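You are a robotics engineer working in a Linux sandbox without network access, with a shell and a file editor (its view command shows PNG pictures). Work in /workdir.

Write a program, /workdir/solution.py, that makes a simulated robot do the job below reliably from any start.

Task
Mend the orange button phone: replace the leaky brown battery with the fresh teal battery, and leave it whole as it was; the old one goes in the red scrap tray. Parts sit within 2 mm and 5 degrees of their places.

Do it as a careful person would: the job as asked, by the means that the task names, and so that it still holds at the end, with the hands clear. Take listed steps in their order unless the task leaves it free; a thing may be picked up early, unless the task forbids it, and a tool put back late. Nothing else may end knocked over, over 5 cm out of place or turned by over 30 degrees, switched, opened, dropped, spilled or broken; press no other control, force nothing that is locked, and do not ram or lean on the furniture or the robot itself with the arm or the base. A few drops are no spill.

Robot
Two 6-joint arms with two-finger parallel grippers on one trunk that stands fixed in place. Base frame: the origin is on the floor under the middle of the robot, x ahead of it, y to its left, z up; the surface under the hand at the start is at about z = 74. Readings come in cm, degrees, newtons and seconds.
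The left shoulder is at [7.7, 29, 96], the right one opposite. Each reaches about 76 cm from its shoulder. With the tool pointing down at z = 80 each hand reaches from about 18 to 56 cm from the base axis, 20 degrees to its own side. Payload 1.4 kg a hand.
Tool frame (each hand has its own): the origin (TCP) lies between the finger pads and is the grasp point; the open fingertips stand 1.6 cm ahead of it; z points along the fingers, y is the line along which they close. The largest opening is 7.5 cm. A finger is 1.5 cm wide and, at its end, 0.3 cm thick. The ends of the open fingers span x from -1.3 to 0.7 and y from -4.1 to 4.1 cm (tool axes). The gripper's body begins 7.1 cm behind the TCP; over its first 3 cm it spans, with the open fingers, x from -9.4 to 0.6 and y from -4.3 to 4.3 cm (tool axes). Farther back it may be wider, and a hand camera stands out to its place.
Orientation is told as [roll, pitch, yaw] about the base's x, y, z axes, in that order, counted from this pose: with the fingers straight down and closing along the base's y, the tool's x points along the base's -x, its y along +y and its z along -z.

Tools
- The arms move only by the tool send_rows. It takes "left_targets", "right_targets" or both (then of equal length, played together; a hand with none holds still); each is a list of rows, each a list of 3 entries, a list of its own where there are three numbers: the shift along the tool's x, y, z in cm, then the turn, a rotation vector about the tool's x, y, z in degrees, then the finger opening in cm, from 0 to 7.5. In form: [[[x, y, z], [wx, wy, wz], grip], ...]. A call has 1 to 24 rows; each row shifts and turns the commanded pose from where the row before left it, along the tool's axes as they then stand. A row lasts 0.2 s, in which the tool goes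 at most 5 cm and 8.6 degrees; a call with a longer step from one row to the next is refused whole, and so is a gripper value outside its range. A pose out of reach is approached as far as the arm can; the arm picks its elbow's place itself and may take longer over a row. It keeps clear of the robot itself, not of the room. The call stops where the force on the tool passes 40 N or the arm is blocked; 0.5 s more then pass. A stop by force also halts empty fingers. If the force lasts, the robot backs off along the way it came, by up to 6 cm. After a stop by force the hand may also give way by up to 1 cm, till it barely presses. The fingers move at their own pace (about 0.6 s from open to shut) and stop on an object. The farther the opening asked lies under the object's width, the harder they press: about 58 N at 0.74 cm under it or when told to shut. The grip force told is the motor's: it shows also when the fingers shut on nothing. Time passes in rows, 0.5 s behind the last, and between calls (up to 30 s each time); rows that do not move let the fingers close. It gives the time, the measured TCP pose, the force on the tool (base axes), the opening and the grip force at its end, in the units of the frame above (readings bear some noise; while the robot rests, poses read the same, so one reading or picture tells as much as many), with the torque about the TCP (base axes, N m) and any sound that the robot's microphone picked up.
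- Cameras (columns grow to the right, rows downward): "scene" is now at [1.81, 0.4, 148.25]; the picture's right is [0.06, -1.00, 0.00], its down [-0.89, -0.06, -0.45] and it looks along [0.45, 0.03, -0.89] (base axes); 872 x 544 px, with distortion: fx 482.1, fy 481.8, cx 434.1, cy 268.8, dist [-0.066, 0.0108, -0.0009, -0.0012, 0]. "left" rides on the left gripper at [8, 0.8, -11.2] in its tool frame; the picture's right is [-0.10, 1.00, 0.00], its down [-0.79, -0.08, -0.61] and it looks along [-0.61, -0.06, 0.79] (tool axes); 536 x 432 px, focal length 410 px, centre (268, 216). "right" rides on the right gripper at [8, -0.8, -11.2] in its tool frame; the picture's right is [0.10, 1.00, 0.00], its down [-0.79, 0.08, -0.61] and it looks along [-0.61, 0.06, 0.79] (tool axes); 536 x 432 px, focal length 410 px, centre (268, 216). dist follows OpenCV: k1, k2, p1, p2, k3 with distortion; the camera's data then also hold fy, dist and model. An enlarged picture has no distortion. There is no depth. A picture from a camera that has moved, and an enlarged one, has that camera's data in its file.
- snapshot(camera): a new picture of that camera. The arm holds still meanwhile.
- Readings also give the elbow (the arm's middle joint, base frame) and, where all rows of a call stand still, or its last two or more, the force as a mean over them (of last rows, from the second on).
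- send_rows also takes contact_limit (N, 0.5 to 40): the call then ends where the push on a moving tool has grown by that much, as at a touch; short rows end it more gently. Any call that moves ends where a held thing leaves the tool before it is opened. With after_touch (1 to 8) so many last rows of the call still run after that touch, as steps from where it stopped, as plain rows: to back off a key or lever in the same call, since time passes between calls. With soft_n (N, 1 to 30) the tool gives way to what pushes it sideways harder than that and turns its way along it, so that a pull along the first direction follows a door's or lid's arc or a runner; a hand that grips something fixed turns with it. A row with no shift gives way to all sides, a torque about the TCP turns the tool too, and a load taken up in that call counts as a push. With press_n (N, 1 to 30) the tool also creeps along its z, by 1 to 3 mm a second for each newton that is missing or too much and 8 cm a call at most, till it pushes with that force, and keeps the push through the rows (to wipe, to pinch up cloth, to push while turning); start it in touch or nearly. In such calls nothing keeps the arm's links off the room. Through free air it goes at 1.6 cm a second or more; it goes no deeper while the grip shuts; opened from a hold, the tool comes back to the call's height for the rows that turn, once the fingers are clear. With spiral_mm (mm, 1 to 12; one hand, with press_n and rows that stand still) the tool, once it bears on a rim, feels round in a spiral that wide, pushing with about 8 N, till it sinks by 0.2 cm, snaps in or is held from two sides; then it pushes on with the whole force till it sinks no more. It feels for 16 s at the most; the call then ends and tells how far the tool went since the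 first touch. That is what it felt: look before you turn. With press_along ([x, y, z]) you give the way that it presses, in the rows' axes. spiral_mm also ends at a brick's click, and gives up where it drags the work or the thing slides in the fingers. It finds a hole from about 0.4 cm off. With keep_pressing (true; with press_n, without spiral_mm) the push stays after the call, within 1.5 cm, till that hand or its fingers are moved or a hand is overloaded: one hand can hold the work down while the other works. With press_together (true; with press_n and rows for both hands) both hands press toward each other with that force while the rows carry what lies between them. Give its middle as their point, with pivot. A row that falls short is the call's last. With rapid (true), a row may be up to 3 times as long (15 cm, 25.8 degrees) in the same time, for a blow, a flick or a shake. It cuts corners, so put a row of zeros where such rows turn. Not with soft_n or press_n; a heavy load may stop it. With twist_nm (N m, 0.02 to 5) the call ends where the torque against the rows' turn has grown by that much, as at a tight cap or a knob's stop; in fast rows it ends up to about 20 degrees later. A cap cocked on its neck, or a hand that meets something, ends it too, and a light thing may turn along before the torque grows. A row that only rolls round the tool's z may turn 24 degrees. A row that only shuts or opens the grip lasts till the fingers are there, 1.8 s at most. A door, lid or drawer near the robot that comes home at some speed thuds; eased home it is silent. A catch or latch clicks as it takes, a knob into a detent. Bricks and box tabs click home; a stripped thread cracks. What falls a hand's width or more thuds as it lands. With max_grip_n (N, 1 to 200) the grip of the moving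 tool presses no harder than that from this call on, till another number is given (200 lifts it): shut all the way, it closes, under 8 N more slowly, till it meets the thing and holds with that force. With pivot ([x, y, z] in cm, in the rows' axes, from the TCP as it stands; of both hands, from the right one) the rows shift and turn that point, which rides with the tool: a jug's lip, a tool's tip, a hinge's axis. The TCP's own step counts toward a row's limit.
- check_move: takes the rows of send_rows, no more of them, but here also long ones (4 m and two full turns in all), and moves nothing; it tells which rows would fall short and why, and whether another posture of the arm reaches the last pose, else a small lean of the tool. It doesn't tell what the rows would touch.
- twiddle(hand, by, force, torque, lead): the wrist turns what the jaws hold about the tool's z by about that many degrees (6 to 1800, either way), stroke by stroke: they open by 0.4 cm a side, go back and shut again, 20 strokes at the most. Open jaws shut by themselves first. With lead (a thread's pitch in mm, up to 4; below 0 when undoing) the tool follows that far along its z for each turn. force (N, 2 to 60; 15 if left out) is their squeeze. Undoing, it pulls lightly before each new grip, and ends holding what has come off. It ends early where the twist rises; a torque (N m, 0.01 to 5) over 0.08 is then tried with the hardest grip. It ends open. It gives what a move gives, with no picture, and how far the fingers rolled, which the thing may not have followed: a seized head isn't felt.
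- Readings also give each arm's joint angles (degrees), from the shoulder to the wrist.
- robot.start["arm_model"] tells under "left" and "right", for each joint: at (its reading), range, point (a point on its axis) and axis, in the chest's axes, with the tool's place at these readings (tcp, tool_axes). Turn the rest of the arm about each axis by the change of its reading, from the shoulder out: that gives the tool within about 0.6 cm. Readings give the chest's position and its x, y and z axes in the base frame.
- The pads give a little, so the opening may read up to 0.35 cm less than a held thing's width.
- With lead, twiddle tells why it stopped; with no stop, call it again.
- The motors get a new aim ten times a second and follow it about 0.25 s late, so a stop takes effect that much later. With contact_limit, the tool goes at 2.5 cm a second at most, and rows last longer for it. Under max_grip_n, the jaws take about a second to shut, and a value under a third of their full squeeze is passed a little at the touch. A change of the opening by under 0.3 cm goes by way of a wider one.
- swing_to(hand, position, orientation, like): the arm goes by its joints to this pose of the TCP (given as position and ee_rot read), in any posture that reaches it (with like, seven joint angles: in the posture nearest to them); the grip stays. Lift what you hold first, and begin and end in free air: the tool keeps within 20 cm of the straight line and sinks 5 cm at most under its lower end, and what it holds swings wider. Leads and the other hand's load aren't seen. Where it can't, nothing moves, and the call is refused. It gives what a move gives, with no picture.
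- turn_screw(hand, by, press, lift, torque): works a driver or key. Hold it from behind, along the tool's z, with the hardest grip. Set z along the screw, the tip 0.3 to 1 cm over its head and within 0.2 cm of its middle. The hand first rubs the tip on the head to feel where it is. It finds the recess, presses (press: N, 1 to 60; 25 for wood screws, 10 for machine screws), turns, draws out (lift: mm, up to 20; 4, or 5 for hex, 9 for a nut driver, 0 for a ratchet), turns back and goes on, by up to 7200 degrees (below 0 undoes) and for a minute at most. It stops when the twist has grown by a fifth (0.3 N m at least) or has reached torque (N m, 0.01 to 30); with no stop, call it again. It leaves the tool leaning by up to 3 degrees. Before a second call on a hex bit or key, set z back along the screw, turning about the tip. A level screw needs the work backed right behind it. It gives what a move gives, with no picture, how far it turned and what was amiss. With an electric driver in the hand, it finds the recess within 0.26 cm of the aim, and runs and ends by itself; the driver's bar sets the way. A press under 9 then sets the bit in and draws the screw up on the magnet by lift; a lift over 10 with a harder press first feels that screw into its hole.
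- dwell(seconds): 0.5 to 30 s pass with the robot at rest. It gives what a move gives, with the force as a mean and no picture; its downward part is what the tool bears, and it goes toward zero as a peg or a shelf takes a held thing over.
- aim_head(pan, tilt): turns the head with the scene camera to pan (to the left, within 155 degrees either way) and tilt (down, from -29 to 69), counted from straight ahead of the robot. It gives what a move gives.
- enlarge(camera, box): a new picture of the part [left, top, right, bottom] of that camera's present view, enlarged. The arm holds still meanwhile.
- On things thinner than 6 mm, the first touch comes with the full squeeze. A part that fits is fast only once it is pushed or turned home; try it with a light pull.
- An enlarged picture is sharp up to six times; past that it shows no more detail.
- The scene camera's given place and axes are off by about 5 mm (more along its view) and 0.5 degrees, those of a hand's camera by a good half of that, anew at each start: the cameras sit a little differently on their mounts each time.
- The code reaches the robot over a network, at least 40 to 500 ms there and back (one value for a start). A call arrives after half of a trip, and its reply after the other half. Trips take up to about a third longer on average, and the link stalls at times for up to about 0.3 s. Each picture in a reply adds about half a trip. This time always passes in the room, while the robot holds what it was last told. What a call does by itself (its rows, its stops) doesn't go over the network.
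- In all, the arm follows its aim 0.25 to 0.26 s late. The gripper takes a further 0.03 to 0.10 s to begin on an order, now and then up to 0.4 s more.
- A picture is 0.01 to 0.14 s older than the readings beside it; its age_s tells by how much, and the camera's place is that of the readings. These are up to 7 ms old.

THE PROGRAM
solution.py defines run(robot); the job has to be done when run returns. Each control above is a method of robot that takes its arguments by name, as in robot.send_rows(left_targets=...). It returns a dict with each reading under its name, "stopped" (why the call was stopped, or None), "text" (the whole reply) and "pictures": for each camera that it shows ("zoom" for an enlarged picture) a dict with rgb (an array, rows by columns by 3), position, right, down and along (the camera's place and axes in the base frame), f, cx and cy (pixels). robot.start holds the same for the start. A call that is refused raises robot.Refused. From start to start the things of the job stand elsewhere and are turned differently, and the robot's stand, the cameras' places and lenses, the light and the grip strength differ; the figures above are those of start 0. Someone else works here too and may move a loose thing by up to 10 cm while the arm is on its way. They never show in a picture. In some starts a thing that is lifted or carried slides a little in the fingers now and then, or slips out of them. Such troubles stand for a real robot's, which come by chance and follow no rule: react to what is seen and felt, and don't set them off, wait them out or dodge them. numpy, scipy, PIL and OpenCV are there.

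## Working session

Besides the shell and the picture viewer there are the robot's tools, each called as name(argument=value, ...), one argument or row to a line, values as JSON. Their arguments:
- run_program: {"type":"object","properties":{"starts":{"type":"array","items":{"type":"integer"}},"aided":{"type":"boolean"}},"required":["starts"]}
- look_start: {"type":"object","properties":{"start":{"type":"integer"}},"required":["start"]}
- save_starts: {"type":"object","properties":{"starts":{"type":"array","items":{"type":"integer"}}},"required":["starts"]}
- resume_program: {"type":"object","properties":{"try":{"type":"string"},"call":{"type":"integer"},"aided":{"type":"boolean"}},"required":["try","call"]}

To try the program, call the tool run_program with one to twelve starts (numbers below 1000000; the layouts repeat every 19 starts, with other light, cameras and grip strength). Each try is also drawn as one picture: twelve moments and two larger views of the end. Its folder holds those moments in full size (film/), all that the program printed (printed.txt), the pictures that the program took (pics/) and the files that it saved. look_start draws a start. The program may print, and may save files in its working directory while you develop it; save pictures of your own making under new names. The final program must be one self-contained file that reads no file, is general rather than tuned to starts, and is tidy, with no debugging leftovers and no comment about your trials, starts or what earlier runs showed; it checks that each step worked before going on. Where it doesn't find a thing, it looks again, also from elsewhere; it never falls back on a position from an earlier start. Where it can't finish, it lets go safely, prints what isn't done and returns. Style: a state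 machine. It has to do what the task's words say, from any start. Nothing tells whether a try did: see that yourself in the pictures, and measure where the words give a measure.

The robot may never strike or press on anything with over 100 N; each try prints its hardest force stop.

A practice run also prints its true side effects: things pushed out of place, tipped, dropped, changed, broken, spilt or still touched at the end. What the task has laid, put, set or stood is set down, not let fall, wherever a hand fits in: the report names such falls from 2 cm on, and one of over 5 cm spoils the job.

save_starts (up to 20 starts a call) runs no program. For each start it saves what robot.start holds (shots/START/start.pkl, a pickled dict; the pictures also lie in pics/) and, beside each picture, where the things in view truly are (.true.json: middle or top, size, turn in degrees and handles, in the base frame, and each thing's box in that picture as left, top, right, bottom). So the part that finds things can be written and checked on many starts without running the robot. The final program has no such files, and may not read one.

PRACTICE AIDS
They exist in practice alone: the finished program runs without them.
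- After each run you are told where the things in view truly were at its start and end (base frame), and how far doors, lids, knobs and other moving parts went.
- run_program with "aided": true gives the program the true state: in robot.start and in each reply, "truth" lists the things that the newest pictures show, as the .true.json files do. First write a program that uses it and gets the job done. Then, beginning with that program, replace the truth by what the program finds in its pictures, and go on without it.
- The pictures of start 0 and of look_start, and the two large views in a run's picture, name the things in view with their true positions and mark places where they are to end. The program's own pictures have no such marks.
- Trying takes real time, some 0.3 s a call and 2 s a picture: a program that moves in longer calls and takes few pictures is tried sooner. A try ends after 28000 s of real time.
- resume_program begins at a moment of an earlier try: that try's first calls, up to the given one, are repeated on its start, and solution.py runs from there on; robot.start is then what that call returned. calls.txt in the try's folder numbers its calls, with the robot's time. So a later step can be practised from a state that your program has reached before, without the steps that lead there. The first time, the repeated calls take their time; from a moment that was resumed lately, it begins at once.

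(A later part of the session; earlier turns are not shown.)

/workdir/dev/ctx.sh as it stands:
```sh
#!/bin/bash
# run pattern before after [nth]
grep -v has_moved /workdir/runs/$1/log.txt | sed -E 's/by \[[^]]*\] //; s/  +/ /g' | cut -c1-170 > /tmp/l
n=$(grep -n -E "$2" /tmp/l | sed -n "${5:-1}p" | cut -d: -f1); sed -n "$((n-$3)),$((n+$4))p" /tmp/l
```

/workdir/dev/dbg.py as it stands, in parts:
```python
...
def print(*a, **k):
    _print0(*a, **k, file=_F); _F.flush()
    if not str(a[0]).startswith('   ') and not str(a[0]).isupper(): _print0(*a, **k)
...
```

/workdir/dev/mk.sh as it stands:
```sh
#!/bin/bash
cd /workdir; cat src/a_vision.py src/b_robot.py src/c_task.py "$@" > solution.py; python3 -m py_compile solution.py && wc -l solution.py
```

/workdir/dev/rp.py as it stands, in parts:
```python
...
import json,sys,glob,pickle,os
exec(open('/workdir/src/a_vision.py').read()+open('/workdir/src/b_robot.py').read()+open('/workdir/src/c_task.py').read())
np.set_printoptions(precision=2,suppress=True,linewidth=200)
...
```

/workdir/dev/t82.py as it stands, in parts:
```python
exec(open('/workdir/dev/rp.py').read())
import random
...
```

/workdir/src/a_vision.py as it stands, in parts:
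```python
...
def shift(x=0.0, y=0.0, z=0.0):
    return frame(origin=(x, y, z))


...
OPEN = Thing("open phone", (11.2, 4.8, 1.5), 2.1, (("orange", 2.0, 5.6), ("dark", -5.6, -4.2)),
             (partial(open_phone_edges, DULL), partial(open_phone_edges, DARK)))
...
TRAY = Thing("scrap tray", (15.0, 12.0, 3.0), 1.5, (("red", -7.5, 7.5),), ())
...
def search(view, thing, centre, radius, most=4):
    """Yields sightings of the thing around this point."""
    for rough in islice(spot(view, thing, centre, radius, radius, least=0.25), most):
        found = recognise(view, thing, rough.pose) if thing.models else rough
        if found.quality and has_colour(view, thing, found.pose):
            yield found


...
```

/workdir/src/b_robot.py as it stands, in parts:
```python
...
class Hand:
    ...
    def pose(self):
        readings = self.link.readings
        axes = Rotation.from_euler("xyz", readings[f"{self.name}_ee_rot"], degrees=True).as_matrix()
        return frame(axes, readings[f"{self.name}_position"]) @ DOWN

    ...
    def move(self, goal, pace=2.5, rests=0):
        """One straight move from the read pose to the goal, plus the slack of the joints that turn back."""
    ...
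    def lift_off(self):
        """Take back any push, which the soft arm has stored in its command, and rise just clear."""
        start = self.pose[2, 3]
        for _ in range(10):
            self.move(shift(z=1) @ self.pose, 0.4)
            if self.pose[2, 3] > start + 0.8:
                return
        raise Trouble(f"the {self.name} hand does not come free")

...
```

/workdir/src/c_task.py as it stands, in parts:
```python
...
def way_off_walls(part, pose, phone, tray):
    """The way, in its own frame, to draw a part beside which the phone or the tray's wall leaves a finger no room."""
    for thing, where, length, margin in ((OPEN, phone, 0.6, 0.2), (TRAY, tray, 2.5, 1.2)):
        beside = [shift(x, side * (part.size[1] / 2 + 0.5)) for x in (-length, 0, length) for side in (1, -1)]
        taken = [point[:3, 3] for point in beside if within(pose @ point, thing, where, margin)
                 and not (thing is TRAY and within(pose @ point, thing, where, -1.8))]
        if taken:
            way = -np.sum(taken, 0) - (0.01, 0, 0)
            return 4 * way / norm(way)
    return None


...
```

```bash
cd /workdir; grep -n -E "^[A-Z_]+$|trouble|FALL|TRUE (fresh|orange button|blue)" runs/056_start209/log.txt | cut -c1-160 | sed -n '1,150p'
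```

```text
1:        TRUE orange button phone [37.4, -5.7, 75.3] -34.0 0 [74.6, 76.1]
2:        TRUE fresh teal battery [38.5, -13.6, 75.6] -32.0 0 [75.3, 75.8]
4:        TRUE blue repair pad [39.2, -6.7, 74.6] -32.0 0 [74.0, 75.3]
6:PREPARE
11:SURVEY
16:LIFT_COVER
54:        TRUE orange button phone [37.4, -5.6, 75.3] -34.0 0 [74.6, 76.1]
58:        TRUE orange button phone [37.3, -5.5, 75.3] -34.0 0 [74.6, 76.1]
61:        TRUE orange button phone [37.3, -5.4, 75.3] -34.0 0 [74.6, 76.1]
64:        TRUE orange button phone [37.2, -5.4, 75.3] -34.0 0 [74.6, 76.1]
69:        TRUE blue repair pad [39.1, -6.7, 74.6] -32.0 0 [74.0, 75.3]
72:        TRUE orange button phone [37.3, -5.6, 75.3] -34.0 0 [74.6, 76.1]
74:        TRUE orange button phone [37.2, -5.8, 75.3] -34.0 0 [74.6, 76.1]
76:        TRUE orange button phone [37.0, -6.1, 75.3] -35.0 0 [74.6, 76.1]
78:        TRUE orange button phone [36.9, -6.3, 75.3] -36.0 0 [74.6, 76.1]
80:        TRUE orange button phone [36.9, -6.4, 75.3] -36.0 0 [74.6, 76.1]
83:PUT_ASIDE
102:  FALL cover 0.25
106:  trouble: the cover left the fingers
107:RECOVER
109:SURVEY
118:FIND_PART
128:TAKE_PART
150:        TRUE orange button phone [36.8, -6.4, 75.3] -36.0 0 [74.6, 76.1]
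153:PUT_ASIDE
183:SURVEY
196:FIND_PART
199:TAKE_PART
221:        TRUE orange button phone [36.7, -6.5, 75.3] -36.0 0 [74.6, 76.1]
224:SCRAP_OLD
226:        TRUE orange button phone [36.5, -6.3, 75.3] -36.0 0 [74.6, 76.1]
259:SURVEY
270:FIND_PART
273:DRAW_CLEAR
284:        TRUE fresh teal battery [37.6, -16.3, 74.9] -32.0 0 [74.6, 75.1]
286:        TRUE fresh teal battery [37.5, -16.4, 74.9] -32.0 0 [74.6, 75.1]
288:SURVEY
299:FIND_PART
302:TAKE_PART
325:  trouble: something is in the fingers' way at the fresh battery
326:RECOVER
328:SURVEY
339:FIND_PART
344:DRAW_CLEAR
359:        TRUE fresh teal battery [36.3, -18.6, 74.6] -32.0 11 [74.0, 75.2]
361:        TRUE fresh teal battery [36.2, -18.7, 74.3] -32.0 0 [74.0, 74.6]
363:SURVEY
374:FIND_PART
377:TAKE_PART
399:  trouble: something is in the fingers' way at the fresh battery
400:RECOVER
402:SURVEY
413:FIND_PART
418:TAKE_PART
439:        TRUE orange button phone [36.5, -6.2, 75.3] -36.0 0 [74.6, 76.1]
442:  trouble: something is in the fingers' way at the fresh battery
443:RECOVER
445:SURVEY
456:FIND_PART
461:TAKE_PART
477:        TRUE blue repair pad [39.2, -6.7, 74.6] -32.0 0 [74.0, 75.3]
480:  trouble: something is in the fingers' way at the fresh battery
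481:RECOVER
483:SURVEY
494:FIND_PART
499:DRAW_CLEAR
509:        TRUE fresh teal battery [36.2, -18.7, 74.3] -32.0 0 [74.0, 74.5]
511:        TRUE fresh teal battery [40.5, -21.4, 74.3] -32.0 0 [74.0, 74.5]
513:        TRUE fresh teal battery [40.6, -21.4, 74.3] -32.0 0 [74.0, 74.6]
515:SURVEY
526:FIND_PART
529:TAKE_PART
552:  trouble: something is in the fingers' way at the fresh battery
553:RECOVER
555:SURVEY
566:FIND_PART
571:DRAW_CLEAR
585:        TRUE fresh teal battery [40.6, -21.4, 74.3] -32.0 0 [74.0, 74.5]
587:        TRUE fresh teal battery [39.8, -23.7, 74.3] -33.0 0 [74.0, 74.5]
589:        TRUE fresh teal battery [39.3, -24.1, 74.3] -32.0 0 [74.0, 74.6]
591:SURVEY
602:FIND_PART
605:TAKE_PART
626:        TRUE fresh teal battery [39.2, -24.3, 74.3] -32.0 0 [74.0, 74.6]
628:SEAT_FRESH
630:        TRUE fresh teal battery [39.5, -24.2, 77.6] -32.0 1 [77.3, 77.9]
633:        TRUE fresh teal battery [35.2, -5.4, 78.1] -36.0 1 [77.8, 78.4]
642:        TRUE fresh teal battery [35.2, -5.3, 76.2] -36.0 1 [75.9, 76.5]
648:        TRUE orange button phone [36.4, -6.2, 75.3] -36.0 0 [74.6, 76.1]
649:        TRUE fresh teal battery [35.2, -5.3, 75.9] -36.0 0 [75.6, 76.2]
655:        TRUE fresh teal battery [35.2, -5.3, 75.8] -36.0 0 [75.5, 76.1]
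661:        TRUE orange button phone [35.9, -7.0, 75.3] -36.0 0 [74.6, 76.1]
662:        TRUE fresh teal battery [34.7, -6.1, 75.6] -36.0 0 [75.3, 75.8]
667:SURVEY
678:FIND_PART
684:TAKE_PART
706:SEAT_COVER
718:  FALL cover 0.25
722:  trouble: the cover left the fingers
723:RECOVER
725:SURVEY
734:FIND_PART
740:TAKE_PART
771:PUT_ASIDE
773:        TRUE orange button phone [35.9, -7.0, 75.3] -37.0 0 [74.6, 76.1]
802:SURVEY
805:        TRUE fresh teal battery [34.7, -6.1, 75.6] -37.0 0 [75.3, 75.8]
814:FIND_PART
820:TAKE_PART
846:SEAT_COVER
878:        TRUE orange button phone [35.8, -6.9, 75.3] -37.0 0 [74.6, 76.1]
879:        TRUE fresh teal battery [34.6, -6.0, 75.6] -37.0 0 [75.3, 75.8]
885:FASTEN_COVER
899:        TRUE orange button phone [35.8, -6.8, 75.4] -37.0 0 [74.6, 76.1]
900:        TRUE fresh teal battery [34.6, -6.0, 75.6] -37.0 0 [75.3, 75.9]
903:        TRUE orange button phone [35.8, -6.8, 75.3] -37.0 0 [74.6, 76.1]
904:        TRUE fresh teal battery [34.6, -6.0, 75.6] -37.0 0 [75.3, 75.8]
906:SURVEY
913:INSPECT
```

View /workdir/runs/056_start209/film.png

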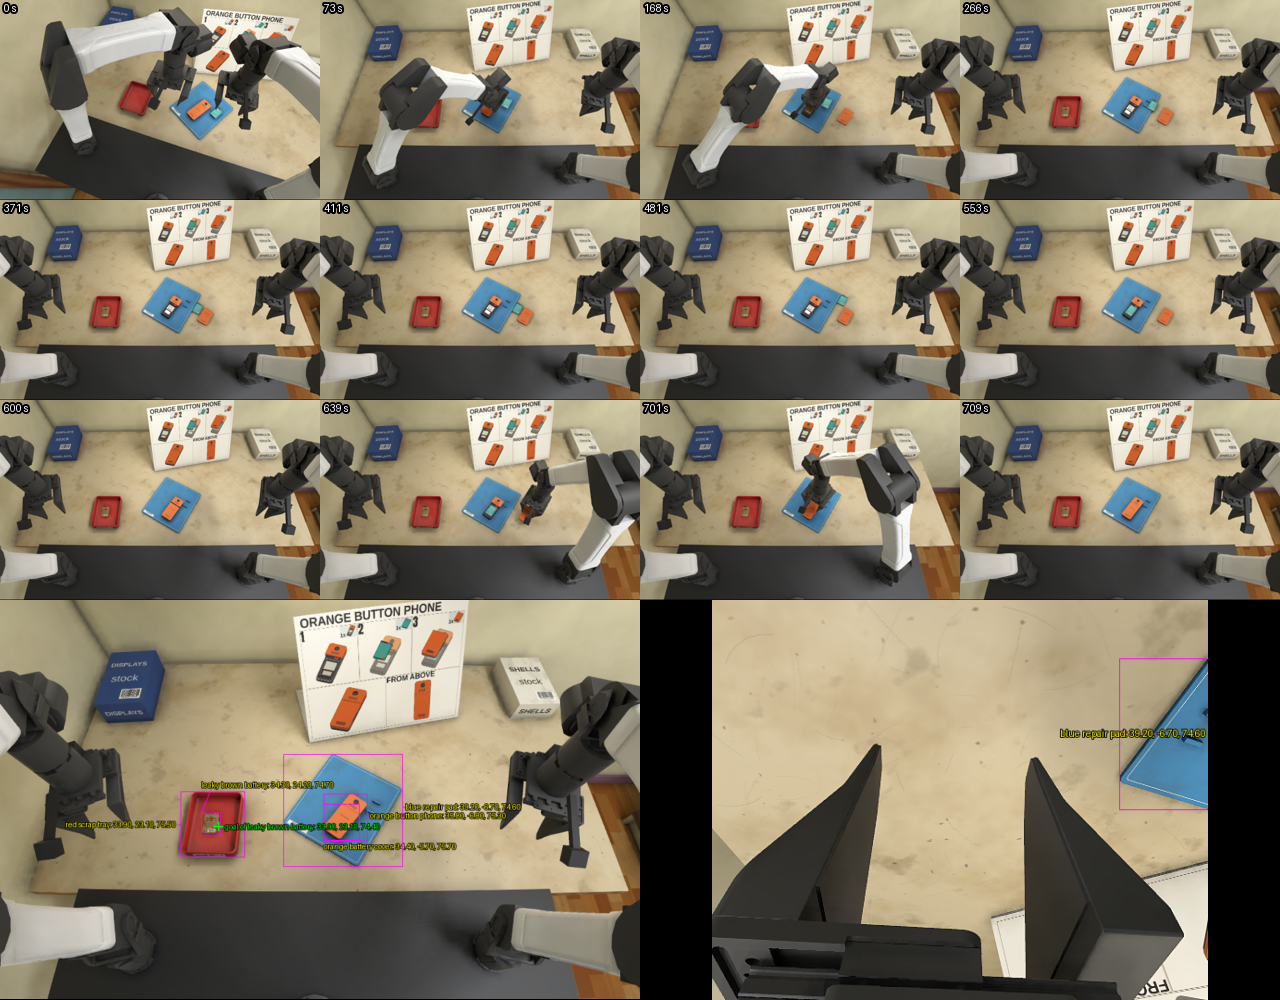

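```bash
cd /workdir; sed -n 44,84p runs/056_start209/log.txt | cut -c1-200 | grep -v "cover \["; echo; sed -n 270,300p runs/056_start209/log.txt | cut -c1-200; echo; for f in runs/04[4-9]*/log.txt runs/05*/log.txt; do n=$(grep -c "^DRAW_CLEAR" $f); [ $n -gt 0 ] && echo "$f $n falls:$(grep -c FALL $f)"; done; cat dev/yaw.py
```

```text
      L t32 relax<straddle<lift_cover n1 by [-0.1  -0.15 -0.15  0.27 -0.21 -0.08] -> [36.11, -5.84, 77.79] [-0.8, -30.3, -32.0] F [-0.4, -0.1, 0.0] w 5.79  
      L t35 jaws<clasp<lift_cover n6 by [0. 0. 0. 0. 0. 0.] -> [36.12, -5.84, 77.78] [-0.7, -30.3, -32.0] F [0.0, -0.2, 0.0] w 4.72  
    #13 follow cover q0.89 [ 35.79  -5.65  76.76  -1.25  -2.07 -32.14] look<clasp<lift_cover
    #14 follow closed phone q0.98 [ 37.48  -5.66  76.61  -0.85   3.76 -35.23] track<lift_cover<step
      R t36 move<go<lift_cover n5 by [-2.62  0.93  3.7  -0.17  1.98  2.62] -> [40.89, -9.29, 79.29] [38.2, 22.7, 2.0] F [-3.8, -0.5, 1.0] w 0.03  
      R t38 move<nudge<align n5 by [ 0.31 -0.57  1.42 -0.23  0.47  0.77] -> [40.17, -8.83, 78.18] [38.4, 23.6, 1.8] F [-1.1, -0.6, 0.3] w 0.03  
    #15 follow closed phone q1.00 [ 37.66  -5.67  76.59  -0.8    3.55 -35.09] track<align<lift_cover
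   ERR [ 0.18 -0.01 -0.02 -0.01 -0.21  0.14] has_moved<still<align
   ERR [-0.15 -0.06  0.07 -0.29  0.4  -0.05] align<lift_cover<step
      R t43 press<lift_cover<step n20 by [0. 0. 0. 0. 0. 0.] -> [39.64, -7.84, 77.61] [46.4, 26.5, 1.7] F [-0.1, -1.8, 13.1] w 0.03  
        TRUE orange button phone [37.4, -5.6, 75.3] -34.0 0 [74.6, 76.1]
      L t44 move<pull_cover<lift_cover n4 by [-0.7  -0.06 -0.95  0.09 -0.29 -0.05] -> [36.12, -5.72, 77.86] [-0.6, -30.1, -32.1] F [0.9, -0.7, -4.5] w 4.72  
      L t45 move<pull_cover<lift_cover n4 by [-0.43 -0.2  -0.78  0.29 -0.06  0.1 ] -> [35.5, -5.17, 78.39] [0.1, -27.9, -32.5] F [0.6, 0.8, -3.1] w 4.72  ['heard: pop']
        TRUE orange button phone [37.3, -5.5, 75.3] -34.0 0 [74.6, 76.1]
      L t47 move<go<lift_cover n3 by [-1.29  0.16 -1.08  0.48 -2.13 -0.44] -> [36.47, -6.04, 81.01] [-1.7, -31.8, -31.4] F [2.4, -2.6, -1.2] w 4.72  
        TRUE orange button phone [37.3, -5.4, 75.3] -34.0 0 [74.6, 76.1]
      L t48 move<go<lift_cover n3 by [ 1.52  0.18  0.78 -1.03  2.4   0.82] -> [36.06, -5.69, 80.13] [-0.7, -30.5, -32.1] F [-1.6, 1.6, 0.7] w 4.72  
        TRUE orange button phone [37.2, -5.4, 75.3] -34.0 0 [74.6, 76.1]
      L t50 move<go<lift_cover n6 by [-0.05  3.61 -0.42  0.37 -0.23 -0.36] -> [37.64, -2.49, 79.97] [-0.5, -30.0, -32.1] F [1.2, -0.8, -0.6] w 4.72  
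      R t51 move<lift_off<park n4 by [ 0.53  0.99 -0.84 -0.07 -0.22 -0.3 ] -> [39.49, -7.64, 77.61] [48.5, 27.3, 1.7] F [2.9, -0.9, 11.4] w 0.03  
        TRUE blue repair pad [39.1, -6.7, 74.6] -32.0 0 [74.0, 75.3]
      R t52 move<lift_off<park n3 by [ 0.46  0.67 -0.59  0.   -0.    0.  ] -> [39.41, -7.6, 77.67] [47.5, 25.8, 1.9] F [4.5, 0.5, 7.7] w 0.03  
      R t53 move<lift_off<park n3 by [ 0.44  0.66 -0.61  0.    0.    0.  ] -> [39.09, -7.64, 77.57] [45.8, 25.5, 1.9] F [1.8, -0.2, 6.8] w 0.03  
        TRUE orange button phone [37.3, -5.6, 75.3] -34.0 0 [74.6, 76.1]
      R t54 move<lift_off<park n3 by [ 0.43  0.65 -0.63  0.    0.   -0.  ] -> [38.87, -7.82, 77.66] [43.8, 24.8, 1.9] F [1.5, 0.3, 3.9] w 0.03  
        TRUE orange button phone [37.2, -5.8, 75.3] -34.0 0 [74.6, 76.1]
      R t56 move<lift_off<park n3 by [ 0.42  0.63 -0.66  0.   -0.   -0.  ] -> [38.6, -8.08, 77.74] [42.1, 24.5, 1.7] F [1.6, 0.6, 2.3] w 0.03  
        TRUE orange button phone [37.0, -6.1, 75.3] -35.0 0 [74.6, 76.1]
      R t57 move<lift_off<park n3 by [ 0.41  0.61 -0.68  0.    0.    0.  ] -> [38.45, -8.41, 77.86] [40.3, 24.3, 1.5] F [0.8, 1.5, -0.4] w 0.03  
        TRUE orange button phone [36.9, -6.3, 75.3] -36.0 0 [74.6, 76.1]
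      R t58 move<lift_off<park n3 by [ 0.41  0.59 -0.7  -0.    0.    0.  ] -> [38.3, -8.59, 78.53] [39.3, 24.1, 1.5] F [2.3, 0.1, -1.2] w 0.03  
        TRUE orange button phone [36.9, -6.4, 75.3] -36.0 0 [74.6, 76.1]
      R t60 move<go<park n7 by [ 0.53 -1.15 -6.35  1.1  -0.87 -0.91] -> [39.5, -13.44, 82.58] [37.8, 23.0, 1.7] F [-0.6, 0.5, -1.2] w 0.03  
      R t62 move<go<park n9 by [ 14.84 -17.86 -17.36  32.58 -28.71  13.33] -> [24.2, -34.12, 97.01] [0.0, -0.4, -20.0] F [-0.3, -0.2, -2.1] w 0.03  
PUT_ASIDE
      L t64 move<go<carry n1 by [ 0.01  0.    0.02 -0.    0.   -0.  ] -> [37.64, -2.45, 79.96] [-0.5, -30.0, -32.1] F [1.4, -0.9, -0.1] w 4.72  

FIND_PART
    #53 spot fresh battery [(0.89, array([ 38.5 , -12.75, -30.  ]))]
    #54 recognise fresh battery q0.96 [ 39.07 -13.02  74.78  -0.09  -0.5  -31.6 ] find<locate<find_part
DRAW_CLEAR
      R t211 move<go<hover n13 by [-4.56 25.48 15.49  0.35  0.32 11.45] -> [38.76, -13.2, 81.66] [-0.4, 0.6, -31.6] F [-3.4, -2.6, 0.7] w 4.97  
    #55 follow fresh battery q1.00 [ 38.37 -13.75  75.62  -0.33   1.9  -33.2 ] seek<hover<draw_clear
   ERR [-0.43 -0.81  0.32  0.2   1.89 -1.59] has_moved<still<draw_clear
      R t215 jaws<draw<draw_clear n3 by [0. 0. 0. 0. 0. 0.] -> [38.93, -13.09, 81.63] [-0.1, 0.3, -31.6] F [-0.4, 0.4, 0.2] w 0.0  
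      R t218 move<nudge<align n8 by [-0.17 -0.82  3.9   0.58  1.63  1.82] -> [38.64, -13.67, 77.86] [-0.7, 1.5, -33.1] F [-1.0, -0.3, -0.1] w 0.0  
    #56 follow fresh battery q1.00 [ 38.54 -13.98  75.69  -0.35   1.95 -33.32] track<align<draw
   ERR [ 0.17 -0.24  0.07 -0.01  0.05 -0.13] has_moved<still<align
   ERR [-0.26  0.28  0.07  0.17 -0.24  0.24] align<draw<draw_clear
      R t220 press<draw<draw_clear n7 by [0. 0. 0. 0. 0. 0.] -> [38.66, -13.64, 77.41] [-0.7, 1.7, -33.2] F [-0.4, 0.6, 3.9] w 0.0  
      R t223 press<draw<draw_clear n16 by [-1.03 -3.87 -0.01  0.    0.    0.  ] -> [37.37, -17.05, 76.68] [0.1, 2.3, -33.5] F [-0.3, 0.7, 2.4] w 0.0  
        TRUE fresh teal battery [37.6, -16.3, 74.9] -32.0 0 [74.6, 75.1]
      R t225 move<lift_off<draw n4 by [-0.13  0.22 -1.4  -0.47 -0.4  -0.02] -> [37.27, -17.22, 77.32] [-0.3, 2.1, -33.4] F [0.8, -0.1, 0.0] w 0.0  
        TRUE fresh teal battery [37.5, -16.4, 74.9] -32.0 0 [74.6, 75.1]
      R t226 move<lift_off<draw n3 by [ 0.04 -0.01 -1.   -0.    0.    0.  ] -> [37.22, -17.21, 78.27] [-0.4, 2.2, -33.4] F [-1.3, 0.5, -1.1] w 0.0  
SURVEY
      R t228 move<go<rise n5 by [ 0.16 -0.03 -4.23 -0.   -0.   -0.  ] -> [37.21, -17.23, 82.52] [-0.4, 2.1, -33.4] F [0.0, 0.3, -0.5] w 0.0  
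      R t230 move<go<park n8 by [  4.35 -21.19 -14.19   0.21  -2.15 -13.65] -> [23.81, -34.07, 97.0] [-0.6, 0.0, -19.9] F [0.3, 0.4, -0.8] w 0.0  
    #57 spot scrap tray [(0.73, array([34.5, 24. ,  0. ]))]
    #57 leaflet [ 62.82 -18.15  74.    -3.27  29.88  12.21]
    #58 spot closed phone [(0.67, array([ 66. ,  -7.5, -25. ])), (0.65, array([ 30.25, -19.5 , -35.  ]))]
    #59 recognise closed phone q0.49 [ 30.83 -20.04  74.17  -6.07   1.14 145.6 ] find<locate<find_phone
    #59 spot closed phone [(0.67, array([ 30.5 , -19.75, -35.  ])), (0.29, array([ 34.5, -22.5, -35. ]))]
    #59 recognise closed phone q0.49 [ 30.83 -20.04  74.17  -6.07   1.13 145.6 ] search<best_of<find
    #58 spot open phone [(0.81, array([ 36.25,  -5.75, -35.  ]))]
    #60 recognise open phone q0.99 [ 36.74  -5.55  75.69  -0.22  -0.26 -36.06] find<locate<find_phone
FIND_PART
    #61 spot fresh battery [(0.88, array([ 37.5, -15.5, -30. ]))]

runs/051_start171/log.txt 1 falls:1
runs/051_start172/log.txt 1 falls:3
runs/051_start174/log.txt 3 falls:4
runs/051_start176/log.txt 2 falls:1
runs/051_start177/log.txt 2 falls:3
runs/051_start179/log.txt 1 falls:2
runs/051_start181/log.txt 2 falls:3
runs/051_start182/log.txt 3 falls:2
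runs/051_start184/log.txt 4 falls:4
runs/051_start185/log.txt 1 falls:4
runs/053_start188/log.txt 1 falls:2
runs/053_start193/log.txt 1 falls:2
runs/055_start194/log.txt 1 falls:0
runs/056_start209/log.txt 4 falls:2
import glob,re,sys
for run in sorted(sum((glob.glob('/workdir/runs/%s*'%a) for a in sys.argv[1:]),[])):
    st='';y0=None;out={};last=None
    try: L=open(run+'/log.txt').read().split('\n')
    except: continue
    for l in L:
        if l.isupper() and not l.startswith(' '): st=l
        m=re.search(r'TRUE orange button phone \[(.*?)\] (\S+)',l)
        if m:
            y=float(m[2]); y0=y if y0 is None else y0
            if last is not None: out[st]=out.get(st,0)+y-last
            last=y
    if last is not None and abs(last-y0)>=5: print(run.split('/')[-1],last-y0,{k:v for k,v in out.items() if v})
```

```bash
cd /workdir; cat > dev/drift.py <<'EOF'
import glob,re,sys,numpy as np
from collections import defaultdict
np.set_printoptions(precision=2,suppress=True)
D=defaultdict(list); tot=[]
for run in sorted(sum((glob.glob('/workdir/runs/%s*'%a) for a in sys.argv[1:]),[])):
    try: L=open(run+'/log.txt').read().split('\n')
    except: continue
    st='';who='';last=None;first=None;out=defaultdict(lambda:np.zeros(3))
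    for l in L:
        if l.isupper() and not l.startswith(' '): st=l
        m=re.match(r'      [LR] t\d+ (\S+)',l)
        if m: who=m[1]
        m=re.search(r'TRUE orange button phone \[(.*?)\] (\S+)',l)
        if m:
            p=np.array([*map(float,m[1].split(',')[:2]),float(m[2])]); first=p if first is None else first
            if last is not None: out[st+(' liftoff' if st=='LIFT_COVER' and ('lift_off' in who or 'park' in who) else '')]+=p-last
            last=p
    for k in ('LIFT_COVER','LIFT_COVER liftoff','TAKE_PART','SCRAP_OLD','SEAT_FRESH','SEAT_COVER','FASTEN_COVER'): D[k].append((np.hypot(*out[k][:2]),abs(out[k][2])))
    if last is not None: D['total'].append((np.hypot(*(last-first)[:2]),abs((last-first)[2])))
for k,v in D.items(): v=np.array(v); print('%-20s n%d'%(k,len(v)),'cm mean/90/max',v[:,0].mean().round(2),np.percentile(v[:,0],[90,100]),'deg',v[:,1].mean().round(1),np.percentile(v[:,1],[90,100]))
EOF
python3 dev/drift.py 047 048 049 050 056
python3 - <<'EOF'
import sys
sys.path.insert(0,'/workdir/dev'); from ed import Ed
with Ed('/workdir/src/b_robot.py') as e:
    e.rep('''        """Take back any push, which the soft arm has stored in its command, and rise just clear."""
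        start = self.pose[2, 3]
        for _ in range(10):
            self.move(shift(z=1) @ self.pose, 0.4)
            if self.pose[2, 3] > start + 0.8:
''','''        """Take back any push, which the soft arm has stored in its command, and rise just clear without dragging."""
        start = self.pose
        for _ in range(12):
            self.move(shift(*(start - self.pose)[:2, 3], 1) @ self.pose, 0.4)
            if self.pose[2, 3] > start[2, 3] + 0.8:
''')
with Ed('/workdir/src/c_task.py') as e:
    e.rep('''((OPEN, phone, 0.6, 0.2), (TRAY''','''((OPEN, phone, 0.6, 0), (TRAY''')
EOF
dev/mk.sh dev/dbg.py; awk 'length>120' src/*.py
```

```text
LIFT_COVER           n44 cm mean/90/max 0.41 [0.7  1.63] deg 0.9 [2. 3.]
LIFT_COVER liftoff   n44 cm mean/90/max 0.46 [1.01 1.36] deg 2.1 [4. 8.]
TAKE_PART            n44 cm mean/90/max 0.07 [0.14 0.32] deg 0.2 [1. 1.]
SCRAP_OLD            n44 cm mean/90/max 0.17 [0.31 0.57] deg 0.1 [0.7 1. ]
SEAT_FRESH           n44 cm mean/90/max 0.63 [1.16 1.24] deg 1.3 [5. 6.]
SEAT_COVER           n44 cm mean/90/max 0.08 [0.22 0.22] deg 0.1 [0. 1.]
FASTEN_COVER         n44 cm mean/90/max 0.13 [0.29 0.4 ] deg 0.2 [1. 1.]
total                n44 cm mean/90/max 0.76 [1.29 1.94] deg 2.8 [ 7. 11.]
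1482 solution.pyTraceback (most recent call last):
  File "<stdin>", line 3, in <module>
  File "/workdir/dev/ed.py", line 2, in __init__
    def __init__(s,p): s.p='/workdir/'+p; s.s=open(s.p).read()
                                              ~~~~^^^^^
FileNotFoundError: [Errno 2] No such file or directory: '/workdir//workdir/src/b_robot.py'
```

run_program(
  starts=[209,217,218,219,220,221,222,223,224,225,226,227],
  aided=true,
)

```text
start 209: the program ran to its end; ended at 261 s after 215 calls; force stops 0; side effects: none; picture: runs/057_start209/film.png
truly, at the start (base frame, cm): orange button phone middle [37.4, -5.7, 75.3], turned -124.0 degrees; fresh teal battery middle [38.5, -13.6, 75.6], turned -122.0 degrees; orange battery cover middle [35.9, -4.7, 75.7], turned -124.0 degrees; scrap top [33.9, 23.1, 74.4], turned -90.0 degrees; blue repair pad middle [39.2, -6.7, 74.6], turned -122.0 degrees; red scrap tray middle [33.9, 23.1, 75.5], turned -90.0 degrees; battery leaflet middle [71.4, -16.7, 87.3], turned -77.0 degrees
truly, at the end (base frame, cm): orange button phone middle [36.7, -6.1, 75.3], turned -127.0 degrees; orange battery cover middle [35.2, -5.0, 75.7], turned -127.0 degrees; leaky brown battery middle [34.4, 24.0, 74.7], turned -91.0 degrees; scrap top [33.9, 23.1, 74.4], turned -91.0 degrees; red scrap tray middle [33.9, 23.1, 75.5], turned -91.0 degrees; blue repair pad middle [39.1, -6.7, 74.6], turned -122.0 degrees
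  trouble: the cover left the fingers
The phone has its fresh battery and is closed; the old battery is in the scrap tray.
pictures 88

start 217: the program ran to its end; ended at 343 s after 241 calls; force stops 0; side effects: none; picture: runs/057_start217/film.png
truly, at the start (base frame, cm): orange button phone middle [31.0, -16.6, 75.3], turned -128.0 degrees; fresh teal battery middle [29.8, -29.6, 75.6], turned -125.0 degrees; orange battery cover middle [29.6, -15.5, 75.7], turned -128.0 degrees; scrap top [26.4, 6.1, 74.4], turned -55.0 degrees; red scrap tray middle [26.4, 6.1, 75.5], turned -55.0 degrees; blue repair pad middle [30.8, -22.8, 74.6], turned -125.0 degrees; battery leaflet middle [65.6, -15.9, 87.3], turned -85.0 degrees
truly, at the end (base frame, cm): orange button phone middle [32.1, -15.9, 75.3], turned -128.0 degrees; orange battery cover middle [30.6, -14.8, 75.7], turned -128.0 degrees; leaky brown battery middle [27.5, 5.3, 74.7], turned -93.0 degrees; scrap top [26.4, 6.0, 74.4], turned -55.0 degrees; blue repair pad middle [30.8, -22.8, 74.6], turned -125.0 degrees; red scrap tray middle [26.4, 6.0, 75.5], turned -55.0 degrees
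  trouble: the old battery left the fingers
The phone has its fresh battery and is closed; the old battery is in the scrap tray.
pictures 96

start 218: the program ran to its end; ended at 267 s after 228 calls; force stops 0; side effects: none; picture: runs/057_start218/film.png
truly, at the start (base frame, cm): orange button phone middle [38.0, -1.7, 75.3], turned -85.0 degrees; fresh teal battery middle [45.1, -8.6, 75.6], turned -75.0 degrees; orange battery cover middle [36.2, -1.9, 75.7], turned -85.0 degrees; scrap top [25.4, 19.5, 74.4], turned -71.0 degrees; blue repair pad middle [40.6, -3.4, 74.6], turned -75.0 degrees; red scrap tray middle [25.4, 19.5, 75.5], turned -71.0 degrees; battery leaflet middle [68.6, -6.1, 87.3], turned -84.0 degrees
truly, at the end (base frame, cm): orange button phone middle [38.2, -2.9, 75.3], turned -84.0 degrees; orange battery cover middle [36.4, -3.0, 75.7], turned -84.0 degrees; leaky brown battery middle [25.0, 18.8, 74.7], turned -89.0 degrees; scrap top [25.4, 19.5, 74.4], turned -71.0 degrees; red scrap tray middle [25.4, 19.5, 75.5], turned -71.0 degrees; blue repair pad middle [40.6, -3.4, 74.6], turned -75.0 degrees
The phone has its fresh battery and is closed; the old battery is in the scrap tray.
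pictures 88

start 219: the program ran to its end; ended at 271 s after 191 calls; force stops 0; side effects: none; picture: runs/057_start219/film.png
truly, at the start (base frame, cm): orange button phone middle [39.6, -19.3, 75.3], turned -81.0 degrees; fresh teal battery middle [49.0, -25.5, 75.6], turned -75.0 degrees; orange battery cover middle [37.8, -19.6, 75.7], turned -81.0 degrees; scrap top [38.9, 5.0, 74.4], turned -103.0 degrees; red scrap tray middle [38.9, 5.0, 75.5], turned -103.0 degrees; blue repair pad middle [44.5, -20.3, 74.6], turned -75.0 degrees
truly, at the end (base frame, cm): orange button phone middle [39.5, -20.9, 75.3], turned -84.0 degrees; fresh teal battery middle [38.0, -21.0, 75.6], turned -84.0 degrees; orange battery cover middle [37.7, -21.0, 75.7], turned -84.0 degrees; leaky brown battery middle [39.5, 5.4, 74.7], turned -139.0 degrees; scrap top [38.9, 5.0, 74.4], turned -103.0 degrees; blue repair pad middle [44.5, -20.3, 74.6], turned -75.0 degrees; red scrap tray middle [38.9, 5.0, 75.5], turned -103.0 degrees
The phone has its fresh battery and is closed; the old battery is in the scrap tray.
pictures 76

start 220: the program ran to its end; ended at 294 s after 219 calls; force stops 0; side effects: none; picture: runs/057_start220/film.png
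truly, at the start (base frame, cm): orange button phone middle [42.0, -8.7, 75.3], turned -114.0 degrees; fresh teal battery middle [41.6, -16.2, 75.6], turned -105.0 degrees; orange battery cover middle [40.4, -8.0, 75.7], turned -114.0 degrees; scrap top [40.6, 16.3, 74.4], turned -84.0 degrees; blue repair pad middle [40.3, -9.5, 74.6], turned -105.0 degrees; red scrap tray middle [40.6, 16.3, 75.5], turned -84.0 degrees; battery leaflet middle [66.7, -10.3, 87.3], turned -92.0 degrees
truly, at the end (base frame, cm): orange button phone middle [42.1, -7.5, 75.3], turned -112.0 degrees; orange battery cover middle [40.4, -6.8, 75.7], turned -112.0 degrees; leaky brown battery middle [42.3, 15.4, 74.7], turned -87.0 degrees; scrap top [40.6, 16.3, 74.4], turned -84.0 degrees; red scrap tray middle [40.6, 16.3, 75.5], turned -84.0 degrees; blue repair pad middle [40.3, -9.4, 74.6], turned -105.0 degrees
The phone has its fresh battery and is closed; the old battery is in the scrap tray.
pictures 84

start 221: the program ran to its end; ended at 256 s after 188 calls; force stops 0; side effects: none; picture: runs/057_start221/film.png
truly, at the start (base frame, cm): orange button phone middle [32.2, -8.9, 75.3], turned -65.0 degrees; fresh teal battery middle [36.8, -15.3, 75.6], turned -53.0 degrees; orange battery cover middle [30.5, -9.6, 75.7], turned -65.0 degrees; scrap top [32.8, 11.9, 74.4], turned -97.0 degrees; red scrap tray middle [32.8, 11.9, 75.5], turned -97.0 degrees; blue repair pad middle [30.6, -12.2, 74.6], turned -53.0 degrees; battery leaflet middle [58.5, -16.9, 87.3], turned -93.0 degrees
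truly, at the end (base frame, cm): orange button phone middle [31.3, -8.4, 75.3], turned -61.0 degrees; fresh teal battery middle [30.0, -9.1, 75.6], turned -62.0 degrees; orange battery cover middle [29.7, -9.3, 75.7], turned -61.0 degrees; leaky brown battery middle [32.7, 11.6, 74.7], turned -139.0 degrees; scrap top [32.8, 11.9, 74.4], turned -97.0 degrees; blue repair pad middle [30.6, -12.2, 74.6], turned -53.0 degrees; red scrap tray middle [32.8, 11.9, 75.5], turned -97.0 degrees; battery leaflet middle [58.5, -16.9, 87.3], turned -93.0 degrees
The phone has its fresh battery and is closed; the old battery is in the scrap tray.
pictures 75

start 222: the program ran to its end; ended at 453 s after 299 calls; force stops 0; side effects: none; picture: runs/057_start222/film.png
truly, at the start (base frame, cm): orange button phone middle [43.5, 9.7, 75.3], turned -76.0 degrees; fresh teal battery middle [45.6, -1.4, 75.6], turned -87.0 degrees; orange battery cover middle [41.7, 9.2, 75.7], turned -76.0 degrees; scrap top [23.7, 26.4, 74.4], turned -87.0 degrees; red scrap tray middle [23.7, 26.4, 75.5], turned -87.0 degrees; blue repair pad middle [42.3, 4.6, 74.6], turned -87.0 degrees; battery leaflet middle [67.4, -11.3, 87.3], turned -90.0 degrees
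truly, at the end (base frame, cm): orange button phone middle [43.3, 9.6, 75.3], turned -76.0 degrees; orange battery cover middle [41.5, 9.2, 75.7], turned -76.0 degrees; leaky brown battery middle [24.9, 24.5, 74.7], turned -89.0 degrees; scrap top [23.7, 26.4, 74.4], turned -87.0 degrees; red scrap tray middle [23.7, 26.4, 75.5], turned -87.0 degrees; blue repair pad middle [42.3, 4.6, 74.6], turned -87.0 degrees
  trouble: the cover is not seen properly in the fingers
  trouble: the cover left the fingers
The phone has its fresh battery and is closed; the old battery is in the scrap tray.
pictures 123

start 223: the program ran to its end; ended at 401 s after 266 calls; force stops 0; side effects: none; picture: runs/057_start223/film.png
truly, at the start (base frame, cm): orange button phone middle [34.5, -15.7, 75.3], turned -84.0 degrees; fresh teal battery middle [39.6, -26.2, 75.6], turned -98.0 degrees; orange battery cover middle [32.8, -15.9, 75.7], turned -84.0 degrees; scrap top [35.6, 10.2, 74.4], turned -84.0 degrees; red scrap tray middle [35.6, 10.2, 75.5], turned -84.0 degrees; blue repair pad middle [37.5, -19.6, 74.6], turned -98.0 degrees; battery leaflet middle [62.9, -25.4, 87.3], turned -88.0 degrees
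truly, at the end (base frame, cm): orange button phone middle [34.0, -14.4, 75.3], turned -85.0 degrees; orange battery cover middle [32.2, -14.6, 75.7], turned -85.0 degrees; leaky brown battery middle [36.7, 10.3, 74.7], turned -92.0 degrees; scrap top [35.6, 9.2, 74.4], turned -85.0 degrees; blue repair pad middle [37.5, -19.6, 74.6], turned -98.0 degrees; red scrap tray middle [35.6, 9.2, 75.5], turned -85.0 degrees; battery leaflet middle [62.9, -25.4, 87.3], turned -88.0 degrees
  trouble: the old battery left the fingers
The phone has its fresh battery and is closed; the old battery is in the scrap tray.
pictures 111

start 224: the program ran to its end; ended at 269 s after 211 calls; force stops 0; side effects: none; picture: runs/057_start224/film.png
truly, at the start (base frame, cm): orange button phone middle [40.7, -4.9, 75.3], turned -104.0 degrees; fresh teal battery middle [39.6, -15.9, 75.6], turned -103.0 degrees; orange battery cover middle [39.0, -4.5, 75.7], turned -104.0 degrees; scrap top [28.8, 18.3, 74.4], turned -67.0 degrees; red scrap tray middle [28.8, 18.3, 75.5], turned -67.0 degrees; blue repair pad middle [38.1, -9.1, 74.6], turned -103.0 degrees; battery leaflet middle [65.6, -21.7, 87.3], turned -88.0 degrees
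truly, at the end (base frame, cm): orange button phone middle [40.7, -3.7, 75.3], turned -111.0 degrees; orange battery cover middle [39.0, -3.0, 75.7], turned -111.0 degrees; leaky brown battery middle [29.7, 18.1, 74.7], turned -90.0 degrees; scrap top [28.8, 18.3, 74.4], turned -67.0 degrees; red scrap tray middle [28.8, 18.3, 75.5], turned -67.0 degrees; blue repair pad middle [38.1, -9.1, 74.6], turned -103.0 degrees; battery leaflet middle [65.6, -21.7, 87.3], turned -88.0 degrees
The phone has its fresh battery and is closed; the old battery is in the scrap tray.
pictures 86

start 225: the program ran to its end; ended at 295 s after 218 calls; force stops 0; side effects: none; picture: runs/057_start225/film.png
truly, at the start (base frame, cm): orange button phone middle [38.1, -6.4, 75.3], turned -121.0 degrees; fresh teal battery middle [42.1, -16.7, 75.6], turned -107.0 degrees; orange battery cover middle [36.6, -5.5, 75.7], turned -121.0 degrees; scrap top [45.4, 14.2, 74.4], turned -58.0 degrees; blue repair pad middle [41.0, -9.9, 74.6], turned -107.0 degrees; red scrap tray middle [45.4, 14.2, 75.5], turned -58.0 degrees
truly, at the end (base frame, cm): orange button phone middle [38.1, -6.7, 75.3], turned -125.0 degrees; orange battery cover middle [36.6, -5.7, 75.7], turned -125.0 degrees; leaky brown battery middle [46.3, 14.5, 74.7], turned -91.0 degrees; scrap top [45.4, 14.2, 74.4], turned -58.0 degrees; blue repair pad middle [41.0, -9.9, 74.6], turned -107.0 degrees; red scrap tray middle [45.4, 14.2, 75.5], turned -58.0 degrees
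The phone has its fresh battery and is closed; the old battery is in the scrap tray.
pictures 90

start 226: the program ran to its end; ended at 280 s after 208 calls; force stops 0; side effects: none; picture: runs/057_start226/film.png
truly, at the start (base frame, cm): orange button phone middle [37.3, -4.2, 75.3], turned -113.0 degrees; fresh teal battery middle [39.4, -13.2, 75.6], turned -122.0 degrees; orange battery cover middle [35.6, -3.5, 75.7], turned -113.0 degrees; scrap top [35.1, 17.3, 74.4], turned -87.0 degrees; red scrap tray middle [35.1, 17.3, 75.5], turned -87.0 degrees; blue repair pad middle [40.2, -6.3, 74.6], turned -122.0 degrees; battery leaflet middle [68.5, -5.6, 87.3], turned -85.0 degrees
truly, at the end (base frame, cm): orange button phone middle [36.8, -5.0, 75.3], turned -117.0 degrees; orange battery cover middle [35.2, -4.2, 75.7], turned -117.0 degrees; leaky brown battery middle [36.1, 18.3, 74.7], turned -90.0 degrees; scrap top [35.1, 17.3, 74.4], turned -87.0 degrees; red scrap tray middle [35.1, 17.3, 75.5], turned -87.0 degrees; blue repair pad middle [40.2, -6.3, 74.6], turned -122.0 degrees
The phone has its fresh battery and is closed; the old battery is in the scrap tray.
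pictures 79

start 227: the program ran to its end; ended at 291 s after 213 calls; force stops 0; side effects: none; picture: runs/057_start227/film.png
truly, at the start (base frame, cm): orange button phone middle [41.6, -17.7, 75.3], turned -97.0 degrees; fresh teal battery middle [41.4, -25.3, 75.6], turned -107.0 degrees; orange battery cover middle [39.8, -17.5, 75.7], turned -97.0 degrees; scrap top [35.8, 15.9, 74.4], turned -72.0 degrees; red scrap tray middle [35.8, 15.9, 75.5], turned -72.0 degrees; blue repair pad middle [40.4, -18.5, 74.6], turned -107.0 degrees; battery leaflet middle [68.1, -9.5, 87.3], turned -94.0 degrees
truly, at the end (base frame, cm): orange button phone middle [41.5, -17.0, 75.3], turned -99.0 degrees; orange battery cover middle [39.7, -16.7, 75.7], turned -99.0 degrees; leaky brown battery middle [36.9, 17.4, 74.7], turned -41.0 degrees; scrap top [35.8, 15.9, 74.4], turned -72.0 degrees; red scrap tray middle [35.8, 15.9, 75.5], turned -72.0 degrees; blue repair pad middle [40.4, -18.5, 74.6], turned -107.0 degrees
The phone has its fresh battery and is closed; the old battery is in the scrap tray.
pictures 87
```

```bash
cd /workdir; for s in 209 217 222 223; do echo "=== $s"; dev/ctx.sh 057_start$s "trouble" 12 3 | cut -c1-230; done; python3 dev/drift.py 057
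```

```text
=== 209
 R t38 move<nudge<align n4 -> [40.1, -8.92, 78.17] [38.3, 23.6, 1.8] F [1.3, 0.2, -0.2] w 0.0 
 #14 follow closed phone q1.00 [ 37.62 -5.7 76.6 -0.79 3.55 -35.13] track<align<lift_cover
 ERR [-0.14 -0.12 0.05 -0.37 0.34 0.03] align<lift_cover<step
 R t43 press<lift_cover<step n20 -> [39.58, -7.91, 77.64] [46.5, 26.7, 1.9] F [1.0, -1.5, 13.5] w 0.0 
 L t44 move<pull_cover<lift_cover n4 -> [36.22, -5.73, 77.83] [-0.7, -30.2, -31.8] F [-0.2, 0.2, -4.7] w 4.69 
 TRUE orange button phone [37.4, -5.6, 75.3] -34.0 0 [74.6, 76.1]
 TRUE orange battery cover [35.9, -4.6, 75.7] -34.0 0 [75.3, 76.1]
 L t45 move<pull_cover<lift_cover n4 -> [35.84, -5.47, 79.06] [-0.4, -29.2, -32.3] F [-0.8, 1.1, 0.1] w 4.0 ['heard: pop']
 TRUE orange button phone [37.2, -5.5, 75.3] -34.0 0 [74.6, 76.1]
 TRUE orange battery cover [35.5, -4.2, 75.7] -34.0 3 [75.2, 76.3]
 L t46 move<go<lift_cover n2 -> [36.3, -5.99, 80.37] [-1.0, -31.0, -32.0] F [0.9, -1.6, -0.5] w 0.3 stopped in row 2 (left hand): the held thing left the tool; 
 TRUE orange battery cover [35.5, -4.1, 75.7] -34.0 3 [75.2, 76.3]
 trouble: the cover left the fingers
RECOVER
 R t48 move<lift_off<park n4 -> [39.44, -7.72, 77.61] [48.2, 27.0, 2.0] F [2.6, -0.6, 9.7] w 0.0 
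 TRUE orange button phone [37.2, -5.4, 75.3] -34.0 0 [74.6, 76.1]
=== 217
 R t132 relax<straddle<take_part n1 -> [29.71, -15.48, 77.13] [0.0, -0.9, -35.7] F [-0.8, -0.7, 0.2] w 4.07 
 R t135 jaws<clasp<take_part n6 -> [29.74, -15.5, 77.14] [0.1, -0.9, -35.8] F [-2.0, -0.3, 0.4] w 3.29 
 TRUE leaky brown battery [29.7, -15.7, 75.6] -38.0 0 [75.3, 75.9]
 #32 follow old battery q0.95 [ 29.7 -15.46 75.81 -0.19 -0.91 -36.04] look<clasp<take_part
SCRAP_OLD
 R t137 move<go<carry n6 -> [29.71, -15.47, 79.83] [0.0, -0.8, -35.7] F [0.7, 0.0, -0.2] w 3.29 
 TRUE orange button phone [30.8, -16.6, 75.3] -38.0 0 [74.6, 76.1]
 TRUE leaky brown battery [29.6, -15.7, 78.2] -38.0 0 [78.0, 78.5]
 TRUE leaky brown battery [29.6, -15.7, 78.3] -38.0 0 [78.0, 78.6]
 #33 follow old battery q0.93 [ 29.66 -15.43 78.49 -0.27 -0.72 -35.98] look<carry<carry
 R t139 move<go<carry n15 -> [29.59, -12.8, 80.17] [0.5, -0.9, -31.3] F [-1.2, -1.7, 0.4] w 2.12 stopped in row 4 (right hand): the held thing left the tool; 
 TRUE leaky brown battery [29.8, -14.2, 76.0] -41.0 5 [75.5, 76.5]
 trouble: the old battery left the fingers
RECOVER
 R t140 jaws<recover<step n3 -> [29.67, -12.92, 80.2] [0.5, -1.1, -31.5] F [0.2, 0.1, -0.4] w 2.62 
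SURVEY
=== 222
 L t257 jaws<clasp<take_part n6 -> [38.88, 21.45, 75.78] [2.4, -0.9, 42.2] F [0.2, -0.6, 0.4] w 4.72 
 TRUE orange battery cover [38.7, 21.2, 74.4] 44.0 0 [74.0, 74.8]
 #70 follow cover q0.97 [38.7 21.34 74.53 2.73 0.17 42.59] look<clasp<take_part
SEAT_COVER
 L t260 move<go<carry n7 -> [38.76, 21.45, 79.08] [2.6, -0.8, 42.1] F [0.3, 0.8, -0.4] w 4.72 
 TRUE orange battery cover [38.6, 21.2, 77.7] 44.0 0 [77.3, 78.0]
 #71 follow cover q0.99 [38.58 21.35 77.83 2.88 0.38 42.5 ] look<carry<carry
 L t263 move<go<carry n9 -> [40.96, 9.21, 79.42] [1.9, -1.4, 12.6] F [2.6, -0.1, -0.5] w 4.79 
 TRUE orange battery cover [40.6, 9.2, 77.5] 15.0 3 [76.9, 78.0]
 TRUE orange battery cover [40.7, 9.2, 75.7] 15.0 3 [75.2, 76.3]
 #72 follow cover q0.26 [40.48 9.08 78.02 2.03 -0.45 13.4 ] look<carry<carry
 #73 follow cover q0.56 [40.23 8.9 77.94 0.15 13.15 14.59] look<track<carry_to_phone
 trouble: the cover is not seen properly in the fingers
RECOVER
PUT_ASIDE
 L t266 move<go<carry n3 -> [40.87, 9.29, 79.43] [2.1, -1.1, 12.5] F [0.7, -0.4, 0.3] w 0.0 stopped in row 1 (left hand): the held thing left the tool; 
=== 223
 R t132 jaws<clasp<take_part n6 -> [32.49, -15.51, 77.2] [2.7, 0.3, 1.1] F [0.8, -0.4, 1.5] w 3.31 
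 TRUE leaky brown battery [32.6, -15.9, 75.6] 6.0 0 [75.3, 75.9]
 #27 follow old battery q0.99 [ 32.4 -15.45 75.82 2.65 0.63 1.28] look<clasp<take_part
SCRAP_OLD
 R t136 move<go<carry n6 -> [32.45, -15.58, 80.08] [2.5, 0.3, 1.3] F [-3.8, -1.7, 0.1] w 3.31 
 TRUE orange button phone [33.9, -15.8, 75.3] 6.0 0 [74.6, 76.1]
 TRUE leaky brown battery [32.6, -15.9, 78.5] 6.0 0 [78.2, 78.7]
 TRUE leaky brown battery [32.6, -15.9, 78.5] 6.0 0 [78.2, 78.8]
 #28 follow old battery q0.89 [ 32.34 -15.53 78.74 2.43 0.66 1.6 ] look<carry<carry
 R t140 move<go<carry n18 -> [34.29, 5.26, 79.9] [0.4, 0.0, -39.4] F [-0.4, 1.1, -0.1] w 2.12 stopped in row 16 (right hand): the held thing left the tool 
 TRUE orange battery cover [39.3, -2.7, 74.4] 9.0 0 [74.0, 74.7]
 TRUE leaky brown battery [33.7, 1.4, 74.3] -13.0 1 [74.0, 74.6]
 trouble: the old battery left the fingers
RECOVER
 R t142 jaws<recover<step n3 -> [34.26, 5.17, 79.95] [0.4, -0.1, -39.3] F [-0.1, 1.2, 0.4] w 2.64 
 TRUE leaky brown battery [33.7, 1.4, 74.3] -13.0 0 [74.0, 74.5]
LIFT_COVER           n12 cm mean/90/max 0.37 [0.57 1.51] deg 0.7 [1. 5.]
LIFT_COVER liftoff   n12 cm mean/90/max 0.36 [0.86 1.04] deg 1.1 [2.9 4. ]
TAKE_PART            n12 cm mean/90/max 0.05 [0.1  0.14] deg 0.5 [1. 2.]
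SCRAP_OLD            n12 cm mean/90/max 0.18 [0.28 0.28] deg 0.2 [0.9 1. ]
SEAT_FRESH           n12 cm mean/90/max 0.8 [1.2  1.21] deg 1.3 [2.9 5. ]
SEAT_COVER           n12 cm mean/90/max 0.04 [0.18 0.22] deg 0.2 [0.9 1. ]
FASTEN_COVER         n12 cm mean/90/max 0.2 [0.35 0.63] deg 0.2 [1. 1.]
total                n12 cm mean/90/max 0.99 [1.38 1.6 ] deg 2.6 [4. 7.]
```

```bash
cd /workdir; python3 - <<'EOF'
import sys
sys.path.insert(0,'dev'); from ed import Ed
with Ed('src/b_robot.py') as e:
    e.rep('''        """Take back any push, which the soft arm has stored in its command, and rise just clear."""
        start = self.pose[2, 3]
        for _ in range(10):
            self.move(shift(z=1) @ self.pose, 0.4)
            if self.pose[2, 3] > start + 0.8:
''','''        """Take back any push, which the soft arm has stored in its command, and rise just clear without dragging."""
        start = self.pose
        for _ in range(12):
            self.move(shift(*(start - self.pose)[:2, 3], 1) @ self.pose, 0.4)
            if self.pose[2, 3] > start[2, 3] + 0.8:
''')
with Ed('src/c_task.py') as e:
    e.rep('''((OPEN, phone, 0.6, 0.2), (TRAY''','''((OPEN, phone, 0.6, 0), (TRAY''')
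EOF
dev/mk.sh dev/dbg.py; awk 'length>120' src/*.py; grep -n "without dragging" solution.py
```

```text
1482 solution.py
749:        """Take back any push, which the soft arm has stored in its command, and rise just clear without dragging."""
```

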